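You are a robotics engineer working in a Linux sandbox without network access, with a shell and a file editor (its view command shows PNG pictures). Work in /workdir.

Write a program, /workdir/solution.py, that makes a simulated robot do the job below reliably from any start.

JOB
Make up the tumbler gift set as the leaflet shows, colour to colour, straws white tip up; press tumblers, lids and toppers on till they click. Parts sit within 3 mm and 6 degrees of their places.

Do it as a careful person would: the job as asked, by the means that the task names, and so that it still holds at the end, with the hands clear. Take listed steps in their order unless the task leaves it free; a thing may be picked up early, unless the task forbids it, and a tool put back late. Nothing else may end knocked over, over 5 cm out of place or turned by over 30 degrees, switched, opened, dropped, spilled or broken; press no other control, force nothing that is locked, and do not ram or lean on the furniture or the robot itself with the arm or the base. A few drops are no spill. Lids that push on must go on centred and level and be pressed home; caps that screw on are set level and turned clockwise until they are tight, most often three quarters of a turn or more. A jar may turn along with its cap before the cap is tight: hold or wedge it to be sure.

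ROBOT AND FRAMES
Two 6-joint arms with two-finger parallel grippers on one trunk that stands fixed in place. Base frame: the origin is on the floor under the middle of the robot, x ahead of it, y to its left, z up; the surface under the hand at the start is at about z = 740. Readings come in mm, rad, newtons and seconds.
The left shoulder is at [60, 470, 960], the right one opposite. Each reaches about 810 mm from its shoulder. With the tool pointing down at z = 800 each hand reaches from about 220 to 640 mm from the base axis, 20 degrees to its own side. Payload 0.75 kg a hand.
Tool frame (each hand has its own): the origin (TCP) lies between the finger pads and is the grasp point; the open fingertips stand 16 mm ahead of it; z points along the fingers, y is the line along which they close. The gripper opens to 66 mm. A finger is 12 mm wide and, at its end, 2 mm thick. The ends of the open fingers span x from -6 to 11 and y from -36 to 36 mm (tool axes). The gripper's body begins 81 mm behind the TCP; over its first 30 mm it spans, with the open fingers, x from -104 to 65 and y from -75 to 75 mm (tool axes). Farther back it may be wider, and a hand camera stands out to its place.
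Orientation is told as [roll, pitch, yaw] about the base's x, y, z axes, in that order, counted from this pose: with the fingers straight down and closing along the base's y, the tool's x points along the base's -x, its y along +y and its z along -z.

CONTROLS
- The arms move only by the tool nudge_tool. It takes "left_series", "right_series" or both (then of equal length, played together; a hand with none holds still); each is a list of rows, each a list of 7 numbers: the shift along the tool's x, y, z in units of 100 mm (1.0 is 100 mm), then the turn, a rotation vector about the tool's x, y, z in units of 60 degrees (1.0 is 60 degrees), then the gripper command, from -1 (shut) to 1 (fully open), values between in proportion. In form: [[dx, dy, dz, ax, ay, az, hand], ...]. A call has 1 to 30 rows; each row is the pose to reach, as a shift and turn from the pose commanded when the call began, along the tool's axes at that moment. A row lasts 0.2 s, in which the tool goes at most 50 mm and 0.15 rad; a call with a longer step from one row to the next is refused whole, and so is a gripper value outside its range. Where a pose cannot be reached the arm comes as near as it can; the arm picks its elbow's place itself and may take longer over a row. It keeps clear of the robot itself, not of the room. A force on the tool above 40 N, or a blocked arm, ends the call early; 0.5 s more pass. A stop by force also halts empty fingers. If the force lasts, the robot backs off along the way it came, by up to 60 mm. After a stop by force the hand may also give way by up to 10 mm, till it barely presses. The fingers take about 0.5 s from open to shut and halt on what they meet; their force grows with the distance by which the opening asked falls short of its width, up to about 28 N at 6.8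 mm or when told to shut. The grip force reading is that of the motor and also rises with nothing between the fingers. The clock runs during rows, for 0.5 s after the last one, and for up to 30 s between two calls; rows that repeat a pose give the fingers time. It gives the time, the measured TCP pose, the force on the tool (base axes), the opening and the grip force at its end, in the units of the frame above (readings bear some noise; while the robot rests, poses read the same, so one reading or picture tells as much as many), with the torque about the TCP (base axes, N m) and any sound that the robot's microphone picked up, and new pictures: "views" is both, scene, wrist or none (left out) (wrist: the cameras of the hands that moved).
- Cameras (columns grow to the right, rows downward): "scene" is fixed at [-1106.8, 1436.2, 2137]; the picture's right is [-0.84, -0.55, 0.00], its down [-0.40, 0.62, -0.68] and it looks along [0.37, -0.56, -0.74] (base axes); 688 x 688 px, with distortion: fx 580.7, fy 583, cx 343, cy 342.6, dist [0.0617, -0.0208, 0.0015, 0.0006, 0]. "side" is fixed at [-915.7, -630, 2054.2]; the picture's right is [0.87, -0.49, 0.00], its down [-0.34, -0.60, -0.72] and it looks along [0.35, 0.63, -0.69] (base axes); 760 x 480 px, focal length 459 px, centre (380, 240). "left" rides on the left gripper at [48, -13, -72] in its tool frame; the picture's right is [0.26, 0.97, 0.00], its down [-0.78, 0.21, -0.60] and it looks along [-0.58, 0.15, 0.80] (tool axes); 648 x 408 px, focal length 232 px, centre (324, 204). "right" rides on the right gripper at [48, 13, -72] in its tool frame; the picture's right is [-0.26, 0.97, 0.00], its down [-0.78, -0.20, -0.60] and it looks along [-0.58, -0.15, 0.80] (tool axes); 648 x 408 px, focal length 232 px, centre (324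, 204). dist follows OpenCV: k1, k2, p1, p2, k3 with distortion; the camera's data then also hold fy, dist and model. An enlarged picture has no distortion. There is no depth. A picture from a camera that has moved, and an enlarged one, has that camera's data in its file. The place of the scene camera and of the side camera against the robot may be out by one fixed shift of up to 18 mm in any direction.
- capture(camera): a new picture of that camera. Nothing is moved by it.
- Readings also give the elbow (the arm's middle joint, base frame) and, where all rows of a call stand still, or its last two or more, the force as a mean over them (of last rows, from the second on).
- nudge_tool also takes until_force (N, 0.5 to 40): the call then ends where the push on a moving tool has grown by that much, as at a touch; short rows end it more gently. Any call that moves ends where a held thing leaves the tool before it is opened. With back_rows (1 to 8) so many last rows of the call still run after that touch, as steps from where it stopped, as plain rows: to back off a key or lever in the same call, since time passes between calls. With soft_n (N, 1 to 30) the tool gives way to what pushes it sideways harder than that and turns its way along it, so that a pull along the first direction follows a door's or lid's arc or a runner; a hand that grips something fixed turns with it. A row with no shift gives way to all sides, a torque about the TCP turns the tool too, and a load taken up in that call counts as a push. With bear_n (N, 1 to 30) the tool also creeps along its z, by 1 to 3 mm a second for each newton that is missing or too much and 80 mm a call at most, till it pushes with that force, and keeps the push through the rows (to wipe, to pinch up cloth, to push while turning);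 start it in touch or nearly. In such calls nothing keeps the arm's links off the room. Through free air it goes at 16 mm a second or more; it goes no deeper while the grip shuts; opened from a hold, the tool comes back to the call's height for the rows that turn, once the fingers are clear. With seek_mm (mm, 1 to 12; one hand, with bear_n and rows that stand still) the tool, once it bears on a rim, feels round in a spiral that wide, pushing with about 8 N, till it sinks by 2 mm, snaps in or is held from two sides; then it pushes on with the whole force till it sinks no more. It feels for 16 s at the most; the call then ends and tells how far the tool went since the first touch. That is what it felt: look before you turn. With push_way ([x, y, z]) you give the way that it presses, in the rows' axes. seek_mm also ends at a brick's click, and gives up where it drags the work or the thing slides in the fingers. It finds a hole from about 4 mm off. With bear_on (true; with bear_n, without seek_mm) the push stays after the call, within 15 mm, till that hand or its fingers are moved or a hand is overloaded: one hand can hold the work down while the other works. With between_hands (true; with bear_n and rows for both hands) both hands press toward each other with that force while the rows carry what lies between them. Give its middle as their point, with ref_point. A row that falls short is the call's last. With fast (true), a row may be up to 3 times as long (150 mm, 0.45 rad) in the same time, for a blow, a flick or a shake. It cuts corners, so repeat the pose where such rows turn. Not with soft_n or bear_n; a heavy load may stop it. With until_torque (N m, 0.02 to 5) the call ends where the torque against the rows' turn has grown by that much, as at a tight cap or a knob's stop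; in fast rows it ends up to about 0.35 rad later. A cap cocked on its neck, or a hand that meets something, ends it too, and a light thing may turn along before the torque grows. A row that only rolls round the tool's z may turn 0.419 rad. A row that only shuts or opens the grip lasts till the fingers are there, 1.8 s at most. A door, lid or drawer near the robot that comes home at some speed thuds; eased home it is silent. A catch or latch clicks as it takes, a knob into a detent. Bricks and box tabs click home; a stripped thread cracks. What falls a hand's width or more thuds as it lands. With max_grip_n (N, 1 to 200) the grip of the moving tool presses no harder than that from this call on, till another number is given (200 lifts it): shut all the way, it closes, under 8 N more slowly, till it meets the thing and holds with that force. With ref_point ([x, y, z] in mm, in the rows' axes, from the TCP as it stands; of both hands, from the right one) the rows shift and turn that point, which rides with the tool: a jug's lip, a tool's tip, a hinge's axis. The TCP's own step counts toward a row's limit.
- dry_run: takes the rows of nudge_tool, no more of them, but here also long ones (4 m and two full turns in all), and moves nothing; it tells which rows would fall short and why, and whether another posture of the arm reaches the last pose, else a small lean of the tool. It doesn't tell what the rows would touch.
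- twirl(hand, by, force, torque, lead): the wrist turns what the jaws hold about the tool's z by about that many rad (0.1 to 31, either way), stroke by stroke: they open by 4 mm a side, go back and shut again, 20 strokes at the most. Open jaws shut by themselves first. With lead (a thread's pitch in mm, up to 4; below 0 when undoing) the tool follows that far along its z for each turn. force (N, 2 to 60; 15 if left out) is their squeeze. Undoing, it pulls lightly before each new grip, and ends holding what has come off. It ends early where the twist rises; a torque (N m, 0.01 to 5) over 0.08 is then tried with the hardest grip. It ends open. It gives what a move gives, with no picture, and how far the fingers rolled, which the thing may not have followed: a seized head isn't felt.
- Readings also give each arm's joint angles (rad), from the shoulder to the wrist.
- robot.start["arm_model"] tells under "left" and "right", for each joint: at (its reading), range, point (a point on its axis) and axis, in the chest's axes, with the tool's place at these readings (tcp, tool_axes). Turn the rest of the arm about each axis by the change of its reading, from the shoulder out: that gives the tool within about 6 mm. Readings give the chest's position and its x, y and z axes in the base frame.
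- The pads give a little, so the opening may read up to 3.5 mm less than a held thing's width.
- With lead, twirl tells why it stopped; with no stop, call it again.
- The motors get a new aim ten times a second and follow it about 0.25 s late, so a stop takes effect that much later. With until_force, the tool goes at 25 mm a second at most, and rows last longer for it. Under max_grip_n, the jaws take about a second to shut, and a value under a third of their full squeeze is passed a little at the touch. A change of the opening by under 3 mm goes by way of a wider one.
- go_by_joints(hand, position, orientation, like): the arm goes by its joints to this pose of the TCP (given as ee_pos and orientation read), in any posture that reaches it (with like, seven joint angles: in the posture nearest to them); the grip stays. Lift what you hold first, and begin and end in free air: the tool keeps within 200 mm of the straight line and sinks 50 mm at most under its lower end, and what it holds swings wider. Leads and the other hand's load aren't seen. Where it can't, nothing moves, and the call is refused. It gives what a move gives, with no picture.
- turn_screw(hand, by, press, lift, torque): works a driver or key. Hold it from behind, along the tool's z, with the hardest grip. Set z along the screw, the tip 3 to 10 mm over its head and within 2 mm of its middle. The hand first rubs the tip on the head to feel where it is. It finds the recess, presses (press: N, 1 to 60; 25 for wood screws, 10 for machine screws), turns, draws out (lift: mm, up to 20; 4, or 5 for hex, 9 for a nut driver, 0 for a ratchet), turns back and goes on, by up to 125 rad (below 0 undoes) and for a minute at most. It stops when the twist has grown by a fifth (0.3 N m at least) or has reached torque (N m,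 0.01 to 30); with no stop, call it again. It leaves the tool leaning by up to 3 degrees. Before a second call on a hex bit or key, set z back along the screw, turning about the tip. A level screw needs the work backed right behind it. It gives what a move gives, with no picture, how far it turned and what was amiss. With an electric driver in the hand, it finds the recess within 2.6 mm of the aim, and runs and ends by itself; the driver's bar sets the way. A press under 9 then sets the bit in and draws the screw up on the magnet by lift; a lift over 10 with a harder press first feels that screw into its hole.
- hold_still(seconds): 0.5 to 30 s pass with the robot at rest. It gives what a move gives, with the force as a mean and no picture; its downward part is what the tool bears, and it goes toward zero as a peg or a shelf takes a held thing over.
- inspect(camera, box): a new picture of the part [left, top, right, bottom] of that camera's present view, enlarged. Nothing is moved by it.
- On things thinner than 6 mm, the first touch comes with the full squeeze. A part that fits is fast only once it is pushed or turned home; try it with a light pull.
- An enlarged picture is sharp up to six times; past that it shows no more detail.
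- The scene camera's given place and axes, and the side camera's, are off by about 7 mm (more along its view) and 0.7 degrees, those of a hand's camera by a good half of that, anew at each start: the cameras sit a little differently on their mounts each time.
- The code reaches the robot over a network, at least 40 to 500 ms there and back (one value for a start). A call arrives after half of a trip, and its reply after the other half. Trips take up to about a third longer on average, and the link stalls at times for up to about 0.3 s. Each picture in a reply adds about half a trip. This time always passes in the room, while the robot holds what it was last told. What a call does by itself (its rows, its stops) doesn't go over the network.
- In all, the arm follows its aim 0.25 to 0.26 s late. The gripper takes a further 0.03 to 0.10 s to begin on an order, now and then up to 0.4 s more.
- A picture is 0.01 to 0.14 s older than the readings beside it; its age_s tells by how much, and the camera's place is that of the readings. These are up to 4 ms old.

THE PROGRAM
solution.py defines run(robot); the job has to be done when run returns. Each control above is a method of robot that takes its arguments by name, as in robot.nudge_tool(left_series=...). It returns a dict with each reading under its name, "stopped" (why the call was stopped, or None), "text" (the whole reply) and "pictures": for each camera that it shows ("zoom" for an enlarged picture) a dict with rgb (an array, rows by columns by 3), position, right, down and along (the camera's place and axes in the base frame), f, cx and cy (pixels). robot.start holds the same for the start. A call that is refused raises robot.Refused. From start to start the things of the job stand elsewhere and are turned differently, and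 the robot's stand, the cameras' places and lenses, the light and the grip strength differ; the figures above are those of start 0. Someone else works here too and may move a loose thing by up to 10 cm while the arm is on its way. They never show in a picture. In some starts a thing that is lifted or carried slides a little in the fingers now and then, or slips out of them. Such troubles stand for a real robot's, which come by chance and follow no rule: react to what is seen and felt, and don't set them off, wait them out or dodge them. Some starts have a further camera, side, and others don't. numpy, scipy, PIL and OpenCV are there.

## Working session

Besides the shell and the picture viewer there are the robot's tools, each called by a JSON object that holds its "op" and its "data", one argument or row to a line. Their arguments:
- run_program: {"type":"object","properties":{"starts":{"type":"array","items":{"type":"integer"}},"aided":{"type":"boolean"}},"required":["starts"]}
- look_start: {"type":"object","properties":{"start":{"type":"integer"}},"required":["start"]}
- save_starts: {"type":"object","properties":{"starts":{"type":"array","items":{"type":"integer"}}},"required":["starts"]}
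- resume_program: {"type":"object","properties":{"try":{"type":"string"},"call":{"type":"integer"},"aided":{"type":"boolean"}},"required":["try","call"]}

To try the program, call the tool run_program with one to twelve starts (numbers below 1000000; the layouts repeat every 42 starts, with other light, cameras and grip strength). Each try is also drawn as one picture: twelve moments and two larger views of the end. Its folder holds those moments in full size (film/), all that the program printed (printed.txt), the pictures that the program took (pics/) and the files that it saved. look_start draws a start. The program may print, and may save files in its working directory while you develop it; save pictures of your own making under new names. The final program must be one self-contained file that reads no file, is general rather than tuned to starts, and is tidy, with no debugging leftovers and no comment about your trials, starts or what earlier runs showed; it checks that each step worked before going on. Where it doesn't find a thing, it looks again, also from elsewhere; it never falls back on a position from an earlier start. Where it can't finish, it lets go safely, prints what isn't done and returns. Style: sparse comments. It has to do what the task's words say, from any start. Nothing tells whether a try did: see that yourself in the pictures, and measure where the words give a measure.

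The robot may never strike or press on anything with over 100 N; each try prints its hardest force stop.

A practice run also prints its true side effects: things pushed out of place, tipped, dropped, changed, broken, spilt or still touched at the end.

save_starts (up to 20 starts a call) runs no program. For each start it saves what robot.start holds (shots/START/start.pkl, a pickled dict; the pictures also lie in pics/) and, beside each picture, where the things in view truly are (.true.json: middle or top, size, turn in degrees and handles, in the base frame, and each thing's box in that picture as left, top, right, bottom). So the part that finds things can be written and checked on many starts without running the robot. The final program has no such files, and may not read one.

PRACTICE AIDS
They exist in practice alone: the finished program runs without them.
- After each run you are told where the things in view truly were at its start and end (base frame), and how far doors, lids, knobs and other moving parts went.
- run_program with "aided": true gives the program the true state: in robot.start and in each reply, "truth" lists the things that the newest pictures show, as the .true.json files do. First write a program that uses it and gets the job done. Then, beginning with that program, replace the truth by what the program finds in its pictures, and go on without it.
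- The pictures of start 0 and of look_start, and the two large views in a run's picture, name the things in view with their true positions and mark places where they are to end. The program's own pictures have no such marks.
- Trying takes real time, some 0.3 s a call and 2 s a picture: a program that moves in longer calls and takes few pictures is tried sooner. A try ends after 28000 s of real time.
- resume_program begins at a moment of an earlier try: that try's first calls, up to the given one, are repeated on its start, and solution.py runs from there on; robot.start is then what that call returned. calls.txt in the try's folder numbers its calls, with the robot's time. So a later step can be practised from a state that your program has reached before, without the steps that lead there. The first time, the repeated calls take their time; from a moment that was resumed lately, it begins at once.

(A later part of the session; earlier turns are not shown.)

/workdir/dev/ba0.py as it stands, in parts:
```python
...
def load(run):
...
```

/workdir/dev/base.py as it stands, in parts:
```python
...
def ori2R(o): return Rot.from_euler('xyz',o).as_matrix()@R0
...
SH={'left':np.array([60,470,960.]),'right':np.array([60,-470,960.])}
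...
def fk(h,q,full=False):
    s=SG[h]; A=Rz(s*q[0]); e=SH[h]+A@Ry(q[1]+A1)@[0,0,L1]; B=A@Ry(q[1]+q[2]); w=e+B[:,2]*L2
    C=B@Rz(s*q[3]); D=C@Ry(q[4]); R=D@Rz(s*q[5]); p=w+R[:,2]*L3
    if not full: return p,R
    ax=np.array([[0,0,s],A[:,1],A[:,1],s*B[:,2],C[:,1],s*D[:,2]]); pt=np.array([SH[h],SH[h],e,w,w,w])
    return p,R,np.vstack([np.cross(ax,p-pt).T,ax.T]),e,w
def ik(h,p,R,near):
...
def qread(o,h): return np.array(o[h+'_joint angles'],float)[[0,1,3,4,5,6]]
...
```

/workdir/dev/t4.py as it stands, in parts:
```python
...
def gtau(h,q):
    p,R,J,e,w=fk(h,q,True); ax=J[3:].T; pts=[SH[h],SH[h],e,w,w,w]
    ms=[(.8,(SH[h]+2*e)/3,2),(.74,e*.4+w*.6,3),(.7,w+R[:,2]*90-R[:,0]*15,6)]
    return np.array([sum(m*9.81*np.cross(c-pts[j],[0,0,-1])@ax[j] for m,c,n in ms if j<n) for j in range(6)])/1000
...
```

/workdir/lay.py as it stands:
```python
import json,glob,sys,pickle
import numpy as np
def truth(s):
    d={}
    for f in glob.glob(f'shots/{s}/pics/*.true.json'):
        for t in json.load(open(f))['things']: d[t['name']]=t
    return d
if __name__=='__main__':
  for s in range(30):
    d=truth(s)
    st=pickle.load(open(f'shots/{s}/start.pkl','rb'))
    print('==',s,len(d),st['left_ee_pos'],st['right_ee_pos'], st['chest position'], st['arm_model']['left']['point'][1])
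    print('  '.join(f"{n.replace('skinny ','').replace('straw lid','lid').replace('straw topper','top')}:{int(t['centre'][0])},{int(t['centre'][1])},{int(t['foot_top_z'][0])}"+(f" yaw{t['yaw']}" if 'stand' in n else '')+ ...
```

```bash
cd /workdir; ls runs/004_start3/pics | head -50; ls runs/006_start3/pics | wc -l; cat dev/mont.py; cat dev/e4.py; python3 -c "
import pickle
o=pickle.load(open('shots/3/start.pkl','rb')); print(o.keys()); print(o['text'][:1500])
L=pickle.load(open('runs/006_start3/log.pkl','rb'))
for n,k,o in L[5:7]: print(n,o['text'])
"
```

```text
000_left.json
000_left.png
000_right.json
000_right.png
000_scene.json
000_scene.png
000_side.json
000_side.png
006_left.json
006_left.png
007_left.json
007_left.png
009_left.json
009_left.png
010_left.json
010_left.png
012_left.json
012_left.png
013_left.json
013_left.png
014_left.json
014_left.png
016_left.json
016_left.png
017_left.json
017_left.png
018_left.json
018_left.png
020_left.json
020_left.png
021_left.json
021_left.png
022_left.json
022_left.png
024_left.json
024_left.png
025_left.json
025_left.png
026_left.json
026_left.png
028_left.json
028_left.png
029_left.json
029_left.png
030_left.json
030_left.png
032_left.json
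032_left.png
033_left.json
033_left.png
64
import sys
from PIL import Image, ImageDraw
def mont(files,out,cols=2,rot=True,scale=1.):
    ims=[]
    for f in files:
        m=Image.open(f).convert('RGB')
        if rot and m.size==(648,408): m=m.rotate(180)
        if scale!=1: m=m.resize((int(m.width*scale),int(m.height*scale)),Image.LANCZOS)
        ImageDraw.Draw(m).text((3,3),f.split('/')[-1],fill=(255,255,0)); ims.append(m)
    w=max(m.width for m in ims);h=max(m.height for m in ims)
    W=Image.new('RGB',(w*cols,h*((len(ims)+cols-1)//cols)))
    for i,m in enumerate(ims): W.paste(m,((i%cols)*w,(i//cols)*h))
    W.save(out)
if __name__=='__main__':
    mont(sys.argv[3:],'/workdir/pics/m.png',int(sys.argv[1]),scale=float(sys.argv[2]))
def run(robot):
    b=Bot(robot); h='left'
    try:
        b.absq('left',ik('left',SH['left']+[280,0,80],toolR(0,0),b.q('left')))
        b.absq('right',ik('right',np.array([400,-420,900.]),toolR(40,0),b.q('right')))
        b.absq('left',ik('left',np.array([300,120,900.]),toolR(-55,0),b.q('left')))
        for h in SH:
            for g in (1,.4,-.2,-.8,1):
                b.goq(h,b.qc[h],hold=4,grip=g,views='wrist'); b.last['tag']=('finger',h,g); b.show(h)
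                if g in(1,-.2): b.call('inspect',camera=h,box=[204,128,444,280])
        b.go('right',[330,-330,1000],toolR(30,30))
        b.go('right',[300,-80,1000],toolR(60,50))
        for yaw in(-30,-75,-120):
            b.go('left',[400,130,960],toolR(yaw,0),views='none')
            o=b.call('capture',camera='right'); o['tag']=('see',yaw)
            b.zoomc('right',o['pictures']['right'],[400,130,1030],190)
        b.go('left',[330,330,1040],toolR(-30,0))
        b.go('right',[300,-330,1040],toolR(30,20))
        for p,yaw,T in(([330,330,900],30,[358,385,870]),([470,270,830],10,[530,314,760]),([330,210,830],-60,[346,174,758])):
            o=b.go('left',np.array(p)+[0,0,100],toolR(yaw,0)); o=b.go('left',np.array(T)+[0,0,45]+Rz(np.radians(yaw))@[10,0,0],toolR(yaw,0),views='wrist'); b.zoomc('left',o['pictures']['left'],T,90); b.go('left',np.array(p)+[0,0,100],toolR(yaw,0))
    finally: b.save()
dict_keys(['stopped', 'text', 'time_s', 'left_ee_pos', 'left_orientation', 'left_wrist_force', 'left_torque', 'left_finger_gap', 'left_gripper_force', 'left_joint angles', 'left_elbow', 'right_ee_pos', 'right_orientation', 'right_wrist_force', 'right_torque', 'right_finger_gap', 'right_gripper_force', 'right_joint angles', 'right_elbow', 'chest position', 'chest axes', 'pictures', 'arm_model'])
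time_s: 0.0
left_ee_pos: [336.3, 108.0, 1018.9]
left_orientation: [0.02, 0.014, -0.002]
left_wrist_force: [-0.1, 0.1, 0.1]
left_torque: [-0.03, -0.03, -0.04]
left_finger_gap: 66.2
left_gripper_force: 0.1
left_joint angles: [0.92, 0.354, 0.0, 1.222, 0.0, 1.588, 0.916]
left_elbow: [158.6, 345.1, 1220.7]
right_ee_pos: [316.8, -156.8, 1066.9]
right_orientation: [-0.016, 0.012, 0.004]
right_wrist_force: [0.0, 0.5, -0.5]
right_torque: [-0.03, 0.03, 0.01]
right_finger_gap: 65.9
right_gripper_force: 0.0
right_joint angles: [0.883, 0.171, 0.0, 1.328, 0.0, 1.662, 0.88]
right_elbow: [128.2, -386.7, 1245.9]
chest position: [-0.0, -0.1, 960.2]
chest axes: [[1.0, 0.0, 0.0], [0.0, 1.0, 0.0], [0.0, 0.0, 1.0]]
inspect 2.68 times; it has an f, cx and cy of its own
nudge_tool time_s: 9.1
left_ee_pos: [297.7, 124.7, 892.9]
left_orientation: [-0.002, 0.019, -0.956]
left_wrist_force: [-3.0, 6.0, 1.4]
left_mean force: [-3.48, 5.99, 0.52]
left_torque: [0.09, 0.09, -0.06]
left_finger_gap: 46.2
left_gripper_force: 0.1
left_joint angles: [0.967, 0.332, 0.0, 1.695, 0.002, 1.136, 0.01]
left_elbow: [146.7, 341.5, 1223.8]
right_ee_pos: [397.4, -419.2, 892.0]
right_orientation: [0.014, 0.026, 0.691]
right_wrist_force: [7.5, 2.1, -2.0]
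right_mean force: [7.54, 1.9, -1.57]
right_torque: [0.06, 0.12, -0.11]
right_finger_gap: 65.9
right_gripper_force: 0.1
right_joint angles: [0.15, 0.113, 0.0, 2.018, -0.002, 1.04, -0.541]
right_elbow: [153.4, -455.9, 1249.6]
left joints allow a turn about the tool's z of: [2.967, -2.967]
chest position: [-0.0, -0.1, 960.2]
chest axes: [[1.0, 0.0, 0.0], [0.0, 1.0, 0.0], [0.0, 0.0, 1.0]]
```

```bash
cd /workdir; ls runs/006_start3/pics/*.png | tr '\n' ' '; python3 dev/mont.py 2 1 runs/004_start3/pics/006_left.png runs/004_start3/pics/012_left.png runs/004_start3/pics/020_left.png runs/004_start3/pics/028_left.png shots/3/pics/000_left.png shots/3/pics/000_right.png
```

```text
runs/006_start3/pics/000_left.png runs/006_start3/pics/000_right.png runs/006_start3/pics/000_scene.png runs/006_start3/pics/000_side.png runs/006_start3/pics/005_left.png runs/006_start3/pics/006_zoom.png runs/006_start3/pics/007_left.png runs/006_start3/pics/008_left.png runs/006_start3/pics/010_zoom.png runs/006_start3/pics/011_left.png runs/006_start3/pics/012_left.png runs/006_start3/pics/013_zoom.png runs/006_start3/pics/014_right.png runs/006_start3/pics/016_zoom.png runs/006_start3/pics/017_right.png runs/006_start3/pics/018_right.png runs/006_start3/pics/019_zoom.png runs/006_start3/pics/020_right.png runs/006_start3/pics/022_right.png runs/006_start3/pics/023_zoom.png runs/006_start3/pics/028_right.png runs/006_start3/pics/029_zoom.png runs/006_start3/pics/031_right.png runs/006_start3/pics/032_zoom.png runs/006_start3/pics/035_right.png runs/006_start3/pics/036_zoom.png runs/006_start3/pics/041_left.png runs/006_start3/pics/042_zoom.png runs/006_start3/pics/046_left.png runs/006_start3/pics/047_zoom.png runs/006_start3/pics/051_left.png runs/006_start3/pics/052_zoom.png 
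```

View /workdir/pics/m.png

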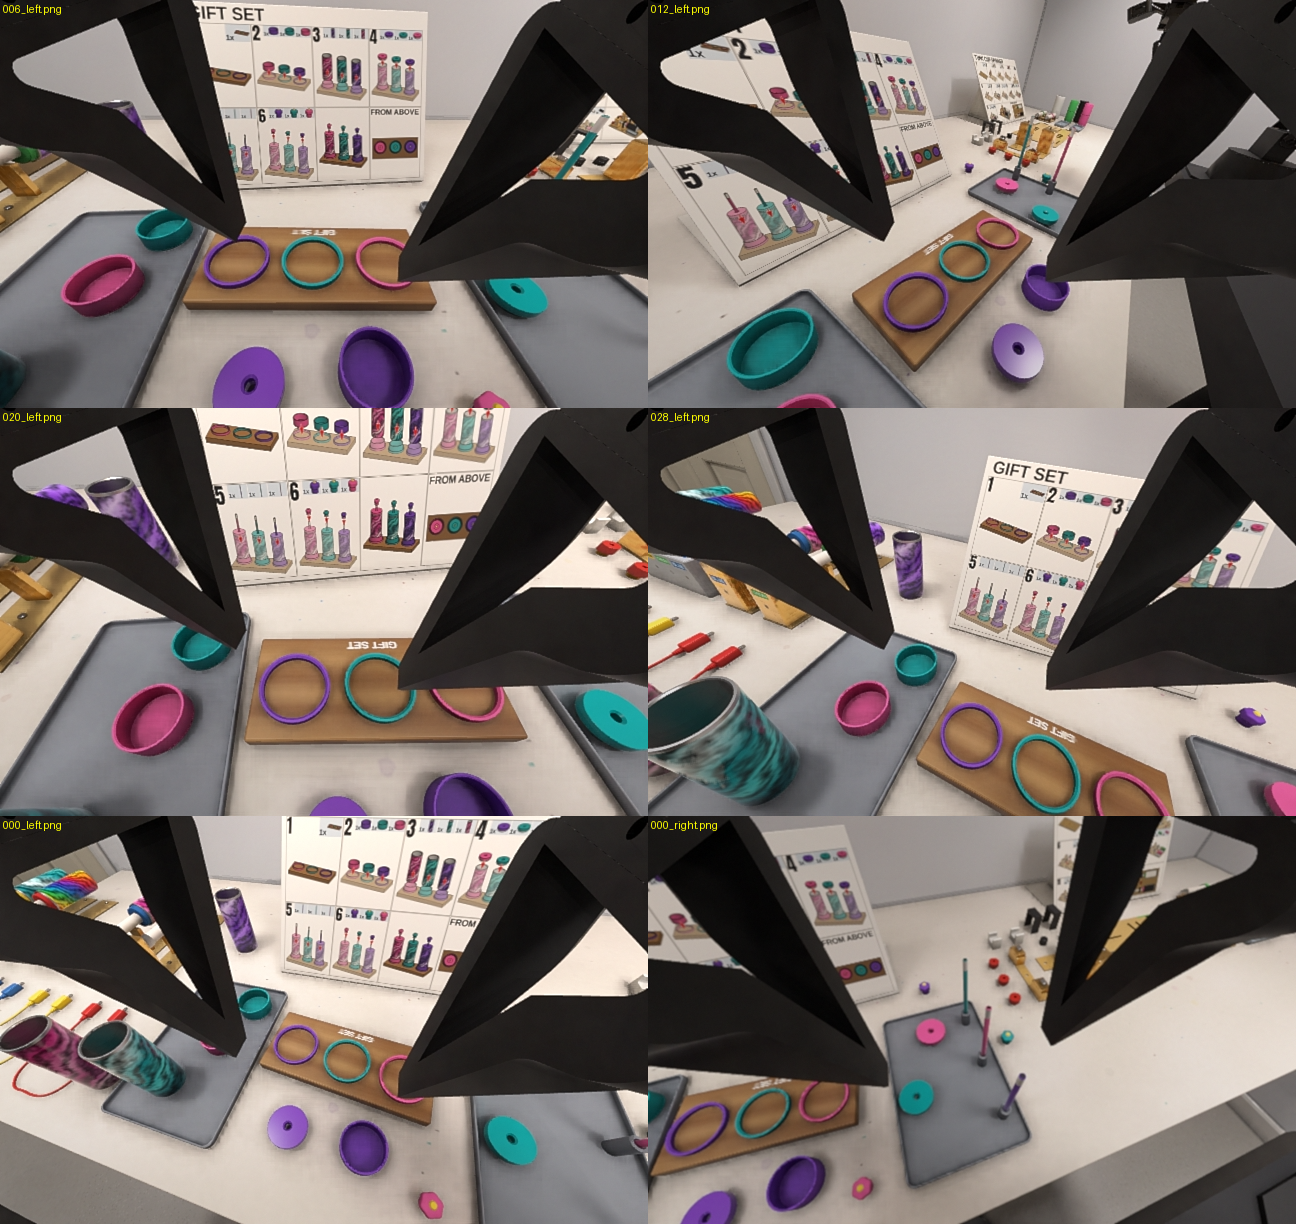

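```bash
cd /workdir; P=runs/006_start3/pics; python3 dev/mont.py 2 1 $P/041_left.png $P/042_zoom.png $P/046_left.png $P/047_zoom.png $P/051_left.png $P/052_zoom.png; ls -l --time-style=full-iso runs/004_start*/pics/006_left.png runs/004_start*/calls.txt; python3 -c "
import sys; sys.path.insert(0,'.')
from lay import truth
for s in (0,3,24):
  for n,t in truth(s).items():
    if 'pink' in n or 'topper' in n or 'stand' in n: print(t)
"
```

```text
-rw-r--r-- 1 agent agent   1701 1970-01-01 00:00:00.000000000 +0000 runs/004_start3/calls.txt
-rw-r--r-- 1 agent agent 356789 1970-01-01 00:00:00.000000000 +0000 runs/004_start3/pics/006_left.png
-rw-r--r-- 1 agent agent   1701 1970-01-01 00:00:00.000000000 +0000 runs/004_start8/calls.txt
-rw-r--r-- 1 agent agent 356929 1970-01-01 00:00:00.000000000 +0000 runs/004_start8/pics/006_left.png
{'name': 'gift stand', 'centre': [475.0, 200.0, 755.0], 'size': [260.0, 110.0, 30.0], 'yaw': -90.0, 'tilt': 0, 'foot_top_z': [740.0, 770.0], 'box': [206, 102, 366, 195]}
{'name': 'pink boot', 'centre': [484.0, 401.0, 757.0], 'size': [60.0, 60.0, 26.0], 'yaw': 23.0, 'tilt': 0, 'foot_top_z': [744.0, 770.0], 'box': [373, 165, 405, 198]}
{'name': 'pink straw', 'centre': [435.0, -126.0, 826.0], 'size': [8.0, 8.0, 165.0], 'yaw': -90.0, 'tilt': 0, 'foot_top_z': [744.0, 909.0], 'box': [0, 77, 51, 91]}
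{'name': 'pink skinny tumbler', 'centre': [618.0, 534.0, 805.0], 'size': [54.0, 53.0, 130.0], 'yaw': -15.0, 'tilt': 0, 'foot_top_z': [740.0, 870.0]}
{'name': 'pink straw lid', 'centre': [530.0, -8.0, 753.0], 'size': [54.0, 54.0, 18.0], 'yaw': -90.0, 'tilt': 0, 'foot_top_z': [744.0, 762.0]}
{'name': 'pink straw topper', 'centre': [601.0, -94.0, 752.0], 'size': [24.0, 24.0, 25.0], 'yaw': 67.0, 'tilt': 0, 'foot_top_z': [740.0, 765.0]}
{'name': 'teal straw topper', 'centre': [388.0, -309.0, 752.0], 'size': [24.0, 24.0, 25.0], 'yaw': 125.0, 'tilt': 0, 'foot_top_z': [740.0, 765.0]}
{'name': 'purple straw topper', 'centre': [577.0, 173.0, 752.0], 'size': [24.0, 24.0, 25.0], 'yaw': 134.0, 'tilt': 0, 'foot_top_z': [740.0, 765.0], 'box': [257, 191, 271, 205]}
{'name': 'gift stand', 'centre': [463.0, 118.0, 755.0], 'size': [260.0, 110.0, 30.0], 'yaw': 85.0, 'tilt': 0, 'foot_top_z': [740.0, 770.0], 'box': [215, 97, 389, 212]}
{'name': 'pink boot', 'centre': [447.0, 339.0, 757.0], 'size': [60.0, 60.0, 26.0], 'yaw': -104.0, 'tilt': 0, 'foot_top_z': [744.0, 770.0], 'box': [422, 168, 448, 182]}
{'name': 'pink straw', 'centre': [435.0, -226.0, 826.0], 'size': [8.0, 8.0, 165.0], 'yaw': -90.0, 'tilt': 0, 'foot_top_z': [744.0, 909.0], 'box': [0, 76, 14, 86]}
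{'name': 'pink skinny tumbler', 'centre': [340.0, 498.0, 805.0], 'size': [54.0, 53.0, 130.0], 'yaw': -13.0, 'tilt': 0, 'foot_top_z': [740.0, 870.0], 'box': [528, 134, 648, 209]}
{'name': 'pink straw lid', 'centre': [522.0, -153.0, 753.0], 'size': [54.0, 54.0, 18.0], 'yaw': 2.0, 'tilt': 0, 'foot_top_z': [744.0, 762.0]}
{'name': 'pink straw topper', 'centre': [314.0, -10.0, 752.0], 'size': [24.0, 24.0, 25.0], 'yaw': 80.0, 'tilt': 0, 'foot_top_z': [740.0, 765.0], 'box': [204, 5, 230, 32]}
{'name': 'teal straw topper', 'centre': [465.0, -289.0, 752.0], 'size': [24.0, 24.0, 25.0], 'yaw': 41.0, 'tilt': 0, 'foot_top_z': [740.0, 765.0]}
{'name': 'purple straw topper', 'centre': [642.0, -167.0, 752.0], 'size': [24.0, 24.0, 25.0], 'yaw': 82.0, 'tilt': 0, 'foot_top_z': [740.0, 765.0]}
{'name': 'gift stand', 'centre': [481.0, 107.0, 755.0], 'size': [260.0, 110.0, 30.0], 'yaw': -91.0, 'tilt': 0, 'foot_top_z': [740.0, 770.0], 'box': [214, 141, 373, 237]}
{'name': 'pink boot', 'centre': [351.0, 211.0, 753.0], 'size': [60.0, 60.0, 26.0], 'yaw': 72.0, 'tilt': 0, 'foot_top_z': [740.0, 766.0], 'box': [355, 114, 398, 159]}
{'name': 'pink straw', 'centre': [435.0, -226.0, 826.0], 'size': [8.0, 8.0, 165.0], 'yaw': -90.0, 'tilt': 0, 'foot_top_z': [744.0, 909.0], 'box': [0, 111, 61, 130]}
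{'name': 'pink skinny tumbler', 'centre': [588.0, 198.0, 805.0], 'size': [54.0, 53.0, 130.0], 'yaw': 76.0, 'tilt': 0, 'foot_top_z': [740.0, 870.0], 'box': [306, 235, 340, 310]}
{'name': 'pink straw lid', 'centre': [465.0, -145.0, 753.0], 'size': [54.0, 54.0, 18.0], 'yaw': -83.0, 'tilt': 0, 'foot_top_z': [744.0, 762.0], 'box': [113, 127, 155, 163]}
{'name': 'pink straw topper', 'centre': [676.0, -264.0, 752.0], 'size': [24.0, 24.0, 25.0], 'yaw': 112.0, 'tilt': 0, 'foot_top_z': [740.0, 765.0]}
{'name': 'teal straw topper', 'centre': [586.0, -57.0, 753.0], 'size': [24.0, 24.0, 25.0], 'yaw': 63.0, 'tilt': 6, 'foot_top_z': [739.0, 767.0]}
{'name': 'purple straw topper', 'centre': [381.0, -265.0, 753.0], 'size': [24.0, 24.0, 25.0], 'yaw': -3.0, 'tilt': 5, 'foot_top_z': [740.0, 767.0], 'box': [14, 50, 43, 73]}
```

View /workdir/pics/m.png

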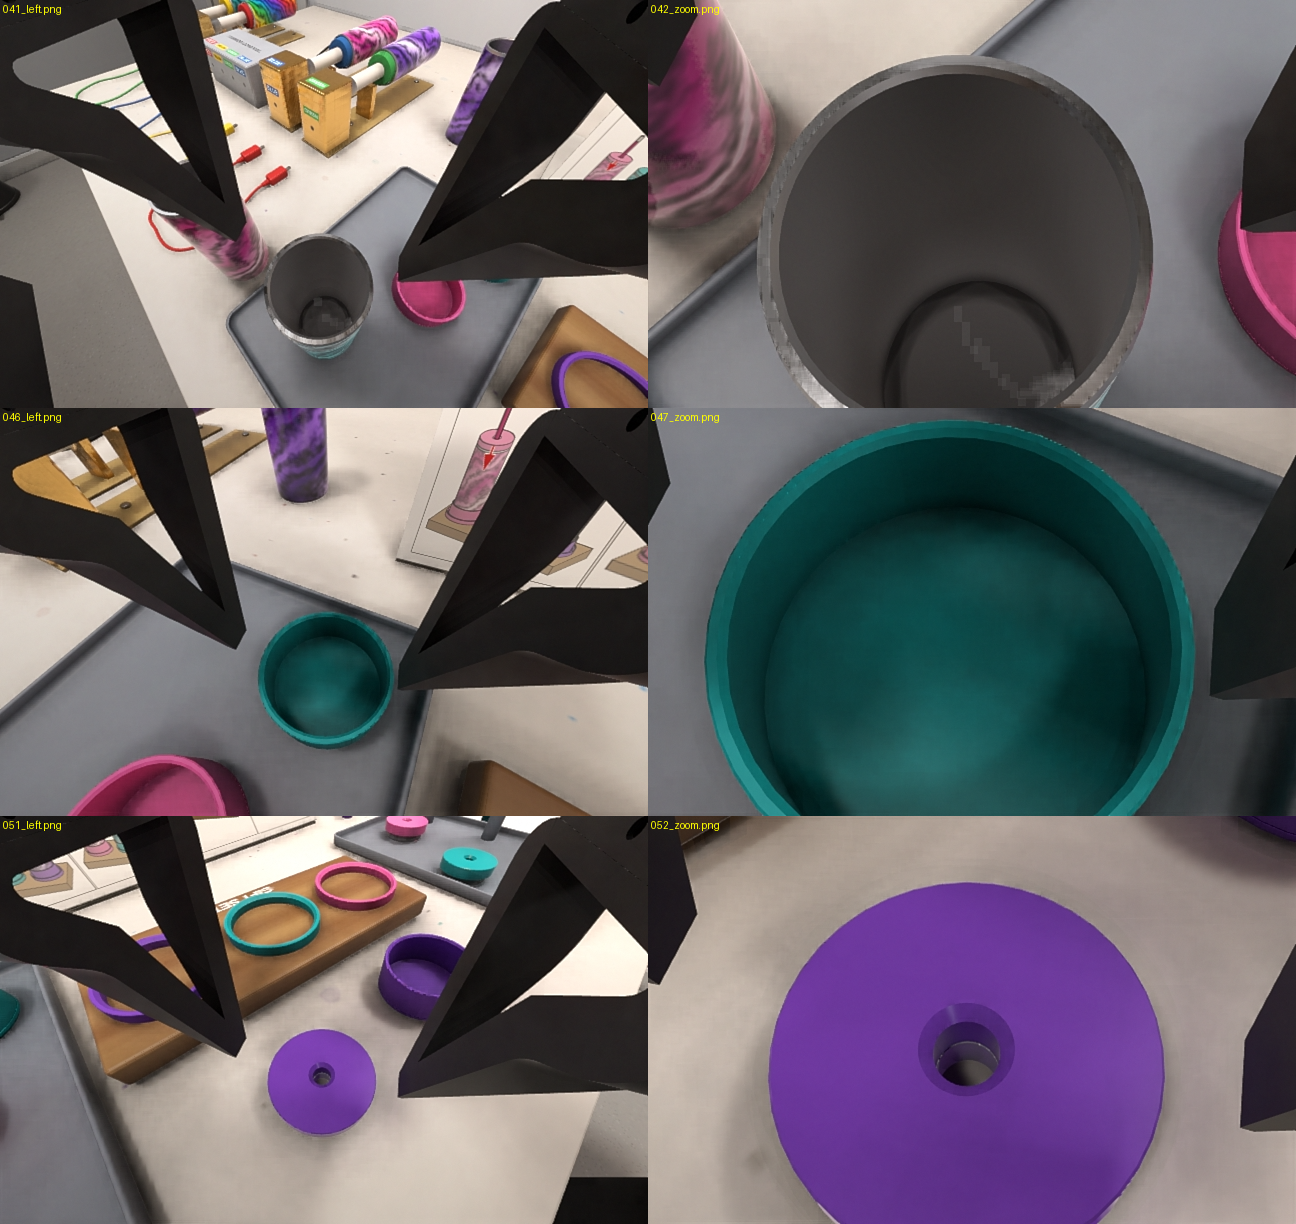

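```bash
cd /workdir/dev; cat e3.py; cat > t7.py <<'E'
from t4 import *
import glob
rows=[]
for f in sorted(glob.glob('../runs/00[456]*/log.pkl')):
    L=pickle.load(open(f,'rb')); prev={}
    for h in SH:
        D=[]; pq=None
        for n,k,o in L:
            if 'left_ee_pos' not in o or 'qc' not in o: continue
            q=ik(h,np.array(o[h+'_ee_pos']),ori2R(o[h+'_orientation']),qread(o,h))
            if q is None: continue
            p,R,J,e,w=fk(h,q,True); Jm=J.copy(); Jm[:3]/=1000
            tau=Jm.T@np.r_[o[h+'_wrist_force'],o[h+'_torque']]
            if pq is not None and (h+'_series' in k) and np.abs(q-o['qc'][h]).max()<.06: D.append(np.r_[q-o['qc'][h],tau,gtau(h,q),q-pq])
            pq=q
        D=np.array(D)
        if len(D)<10: continue
        print(f,h,len(D))
        for j in range(6):
            A=np.c_[D[:,j],D[:,12+j],np.ones(len(D))]; x=np.linalg.lstsq(A,D[:,6+j],rcond=None)[0]
            s=np.sign(D[:,18+j]); m=np.abs(D[:,18+j])>.004
            B=np.c_[D[:,12+j],s,s*np.abs(D[:,12+j])][m]; y=np.linalg.lstsq(B,D[m,j]*1000,rcond=None)[0]
            print('  j',j,'tau~dq,g,1',x,'res',np.round((D[:,6+j]-A@x).std(),3),'| dq~g,s,s|g|',y,'res',np.round((D[m,j]*1000-B@y).std(),1),'g range',np.round([D[:,12+j].min(),D[:,12+j].max()],2))
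E
python3 t7.py
```

```text
def run(robot):
    b=Bot(robot); rng=np.random.default_rng(1); h='left'
    try:
        b.absq('right',ik('right',SH['right']+[280,0,80],toolR(0,0),b.q('right')))
        q=ik(h,np.array([470,90,950.]),toolR(-42,30),b.q(h)); b.absq(h,q); b.show(h)
        for d in list(range(0,48,4))+list(range(48,-48,-4))+list(range(-48,1,4)):
            b.rows(h,[q+d/1000]*2); b.last['tag']=('ramp',d)
        for s in (1,1,2,4,8): b.call('hold_still',seconds=s); b.last['tag']=('still',s); b.last['qc']=dict(b.qc)
        A=np.array([8,22,18,12,10,12])/1000
        for i in range(10):
            b.goq(h,q+rng.uniform(-.08,.08,6))
            b.goq(h,q); b.last['tag']=('plain',i)
            b.rows(h,[q+A*k*(-1)**j for j,k in enumerate(np.linspace(1.6,.3,12))]+[q]); b.last['tag']=('dither',i)
        for i in range(10):
            b.goq(h,q+rng.uniform(-.08,.08,6))
            b.goq(h,q-.04); b.rows(h,[q-.04*k for k in(.7,.4,.2,.1,0)]); b.last['tag']=('below',i)
    finally: b.save()
../runs/004_start3/log.pkl left 34
  j 0 tau~dq,g,1 [13.69  0.   -0.01] res 0.462 | dq~g,s,s|g| [ 0.   -3.78  0.  ] res 2.2 g range [0. 0.]
  j 1 tau~dq,g,1 [11.34  0.39 -1.58] res 0.994 | dq~g,s,s|g| [  2.65 -14.22   0.7 ] res 5.3 g range [2.83 8.11]
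  j 2 tau~dq,g,1 [209.13  -1.97   5.26] res 2.139 | dq~g,s,s|g| [ 2.54  6.06 -4.24] res 7.1 g range [3.2  3.66]
  j 3 tau~dq,g,1 [-19.32  -0.05   0.04] res 0.277 | dq~g,s,s|g| [14.08 -0.87 -7.12] res 2.7 g range [-0.35  0.36]
  j 4 tau~dq,g,1 [-12.41  -4.6    1.11] res 1.937 | dq~g,s,s|g| [ 6.62 -1.44 -1.98] res 4.2 g range [0.05 0.38]
  j 5 tau~dq,g,1 [10.35  0.74 -0.01] res 0.058 | dq~g,s,s|g| [ 35.06  -7.01 145.76] res 3.7 g range [-0.02  0.02]
../runs/004_start3/log.pkl right 34
  j 0 tau~dq,g,1 [38.47  0.   -0.02] res 0.725 | dq~g,s,s|g| [ 0.  -2.2  0. ] res 2.4 g range [0. 0.]
  j 1 tau~dq,g,1 [12.75  0.35 -1.99] res 1.464 | dq~g,s,s|g| [ 2.83 -2.05 -1.65] res 3.3 g range [3.16 8.66]
  j 2 tau~dq,g,1 [239.65   0.25  -3.42] res 1.516 | dq~g,s,s|g| [  3.24 -44.8    9.61] res 5.9 g range [3.44 3.72]
  j 3 tau~dq,g,1 [11.06 -0.28  0.03] res 0.192 | dq~g,s,s|g| [18.77 -2.26  2.4 ] res 3.0 g range [-0.4   0.32]
  j 4 tau~dq,g,1 [-184.11    0.07    0.58] res 2.041 | dq~g,s,s|g| [ 3.98 -1.95 -7.53] res 4.5 g range [0.08 0.44]
  j 5 tau~dq,g,1 [ 7.22 -2.1  -0.  ] res 0.079 | dq~g,s,s|g| [ -6.6   -6.46 183.9 ] res 3.9 g range [-0.03  0.03]
../runs/004_start8/log.pkl left 34
  j 0 tau~dq,g,1 [40.34  0.    0.05] res 0.369 | dq~g,s,s|g| [ 0.   -3.24  0.  ] res 1.9 g range [0. 0.]
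  j 1 tau~dq,g,1 [15.54  0.43 -2.17] res 1.281 | dq~g,s,s|g| [ 2.92 -5.66 -0.99] res 2.7 g range [3.19 8.33]
  j 2 tau~dq,g,1 [262.63   0.26  -3.02] res 1.708 | dq~g,s,s|g| [  2.76  29.83 -11.37] res 4.9 g range [3.21 3.61]
  j 3 tau~dq,g,1 [-20.28  -0.19  -0.04] res 0.172 | dq~g,s,s|g| [21.3  -1.55 -0.16] res 2.4 g range [-0.35  0.35]
  j 4 tau~dq,g,1 [-54.72  -4.37   1.26] res 2.047 | dq~g,s,s|g| [  4.4   -0.24 -10.94] res 4.3 g range [0.06 0.38]
  j 5 tau~dq,g,1 [ 9.56  1.56 -0.01] res 0.063 | dq~g,s,s|g| [ -68.11   -3.61 -275.17] res 3.7 g range [-0.02  0.02]
../runs/004_start8/log.pkl right 34
  j 0 tau~dq,g,1 [15.48  0.    0.04] res 0.649 | dq~g,s,s|g| [ 0.   -2.16  0.  ] res 2.4 g range [0. 0.]
  j 1 tau~dq,g,1 [29.17  0.44 -3.01] res 1.159 | dq~g,s,s|g| [ 2.79 -7.07 -0.86] res 2.2 g range [3.19 8.52]
  j 2 tau~dq,g,1 [270.3    4.04 -16.78] res 1.515 | dq~g,s,s|g| [ 2.95 -5.45 -0.55] res 4.2 g range [3.35 3.67]
  j 3 tau~dq,g,1 [-12.7    0.23   0.02] res 0.18 | dq~g,s,s|g| [18.58 -0.7   0.77] res 4.1 g range [-0.41  0.32]
  j 4 tau~dq,g,1 [-159.03    2.75   -0.14] res 1.901 | dq~g,s,s|g| [ 6.77 -1.17 -7.91] res 3.4 g range [0.07 0.44]
  j 5 tau~dq,g,1 [11.36 -1.58  0.02] res 0.074 | dq~g,s,s|g| [-63.55  -5.25  44.92] res 4.5 g range [-0.03  0.03]
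../runs/005_start3/log.pkl left 51
  j 0 tau~dq,g,1 [54.8   0.    0.05] res 0.306 | dq~g,s,s|g| [ 0.   -3.56  0.  ] res 1.3 g range [0. 0.]
  j 1 tau~dq,g,1 [137.86   6.13 -45.31] res 0.789 | dq~g,s,s|g| [  3.    86.87 -14.22] res 2.0 g range [6.95 7.27]
  j 2 tau~dq,g,1 [205.48   2.    -8.99] res 1.149 | dq~g,s,s|g| [  2.74  32.91 -10.79] res 4.5 g range [3.4 3.7]
  j 3 tau~dq,g,1 [16.37  4.84 -0.02] res 0.162 | dq~g,s,s|g| [71.29 -0.42 35.44] res 4.4 g range [-0.01  0.02]
  j 4 tau~dq,g,1 [83.03 -8.44  2.94] res 0.719 | dq~g,s,s|g| [10.4   2.69 -6.54] res 3.8 g range [0.31 0.44]
  j 5 tau~dq,g,1 [ 4.25 -4.47  0.01] res 0.09 | dq~g,s,s|g| [-77.23  -0.32 611.87] res 2.9 g range [-0.01  0.01]
../runs/006_start3/log.pkl left 18
  j 0 tau~dq,g,1 [34.69  0.   -0.15] res 0.249 | dq~g,s,s|g| [ 0.   -3.93  0.  ] res 4.0 g range [0. 0.]
  j 1 tau~dq,g,1 [ 1.09  0.32 -1.6 ] res 0.685 | dq~g,s,s|g| [ 2.78 -8.32 -0.51] res 3.5 g range [3.59 7.69]
  j 2 tau~dq,g,1 [230.42  -0.17  -1.05] res 1.334 | dq~g,s,s|g| [  2.75 -27.16   5.07] res 4.6 g range [2.59 3.44]
  j 3 tau~dq,g,1 [ 7.29  0.1  -0.05] res 0.16 | dq~g,s,s|g| [0.04 1.58 0.04] res 0.0 g range [-0.1   0.08]
  j 4 tau~dq,g,1 [1.09 2.7  0.33] res 1.647 | dq~g,s,s|g| [ 1.24 -4.37 34.63] res 5.3 g range [0.01 0.09]
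  j 5 tau~dq,g,1 [ 9.84 13.58 -0.01] res 0.063 | dq~g,s,s|g| [ -841.32    -5.9  -1822.89] res 3.7 g range [-0.  0.]
```

```bash
cd /workdir; ls runs/003_start0/pics/*.png | sed 's/.*\///' | tr '\n' ' '; cat dev/t6.py; python3 dev/mont.py 4 .5 $(ls runs/003_start0/pics/*zoom.png | head -24)
```

```text
000_left.png 000_right.png 000_scene.png 000_side.png 001_zoom.png 002_zoom.png 003_zoom.png 004_zoom.png 005_zoom.png 006_left.png 008_left.png 009_zoom.png 013_right.png 014_zoom.png 015_zoom.png 016_right.png 017_zoom.png 022_left.png 023_zoom.png 026_zoom.png from fing0 import *
from t4 import gtau
for run in('004_start3','004_start8'):
  L=pickle.load(open(f'/workdir/runs/{run}/log.pkl','rb'))
  for h in SH:
    D=[];E=[]
    for n,k,o in L:
        if h in o.get('pictures',{}) and 'left_ee_pos' in o:
            v=View(o['pictures'][h],np.ones(3,np.float32)); R=ori2R(o[h+'_orientation']); p=np.array(o[h+'_ee_pos']); pc,Rc=camtool(h)
            D.append(np.r_[R.T@(v.p-p),1000*lg(R.T@v.R@Rc.T)])
            q=qread(o,h); p2,R2=fk(h,q); E.append(np.r_[R2.T@(v.p-p2),1000*lg(R2.T@v.R@Rc.T)])
    print(run,h,np.mean(D,0),np.std(D,0),np.mean(E,0),np.std(E,0))
# gripper model overlay
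L=pickle.load(open('/workdir/runs/006_start3/log.pkl','rb')); ims=[]
OFF={'left':np.radians([-0.12,0.42,-0.7,-0.42,1.4,1.56]),'right':np.radians([-0.49,0.3,-0.44,1.15,0.39,4.26])}
def box(x,y,z): return np.array([[a,b,c] for a in x for b in y for c in z],float)
def hulls(gap,s):
    H=[]
    for k in(1,-1):
        y=lambda a,b:(k*(gap/2+a),k*(gap/2+b))
        A,B,C,D=box((-2,8),y(0,2.5),(16,)),box((-12.5,15),y(2.5,15),(-14,)),box((-23,32),y(5,24),(-42,)),box((-23,18),y(3,26),(-81,))
        H+=[np.r_[A,B],np.r_[B,C],np.r_[C,D]]
    H+=[box((-25,25),(-75,75),(-81,-105)),box((-30,25),(-30,30),(-105,-210)),box((-104,-60),(-24,24),(-92,-135)),box((-60,-25),(-15,15),(-105,-135)),box((25,66),(13*s-12,13*s+12),(-68,-98))]
    return H
for i,(n,k,o) in enumerate(L):
    if 'left_ee_pos' in o: last=o
    if o.get('tag',[0])[0]=='see':
        v=View(L[i+1][2]['pictures']['zoom'],np.ones(3,np.float32)); p,R=fk('right',qread(last,'right')+OFF['right']); pc,Rc=camtool('right'); v.p=p+R@(pc+[-2.8,-1.7,2]); v.R=R@Rc
        p,R=fk('left',qread(last,'left')+OFF['left']); im=cv2.resize((255*(v.im/160).clip(0,1)**.6).astype(np.uint8),None,fx=2.5,fy=2.5,interpolation=cv2.INTER_CUBIC)
        for H in hulls(66,-1): cv2.polylines(im,[cv2.convexHull(np.round((v.proj(H@R.T+p)+.5)*2.5).astype(np.int32))],True,(255,255,0),1,cv2.LINE_AA)
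        ims.append(im[::-1,::-1,::-1][:900,450:1100])
cv2.imwrite('../pics/m.png',np.hstack(ims))
```

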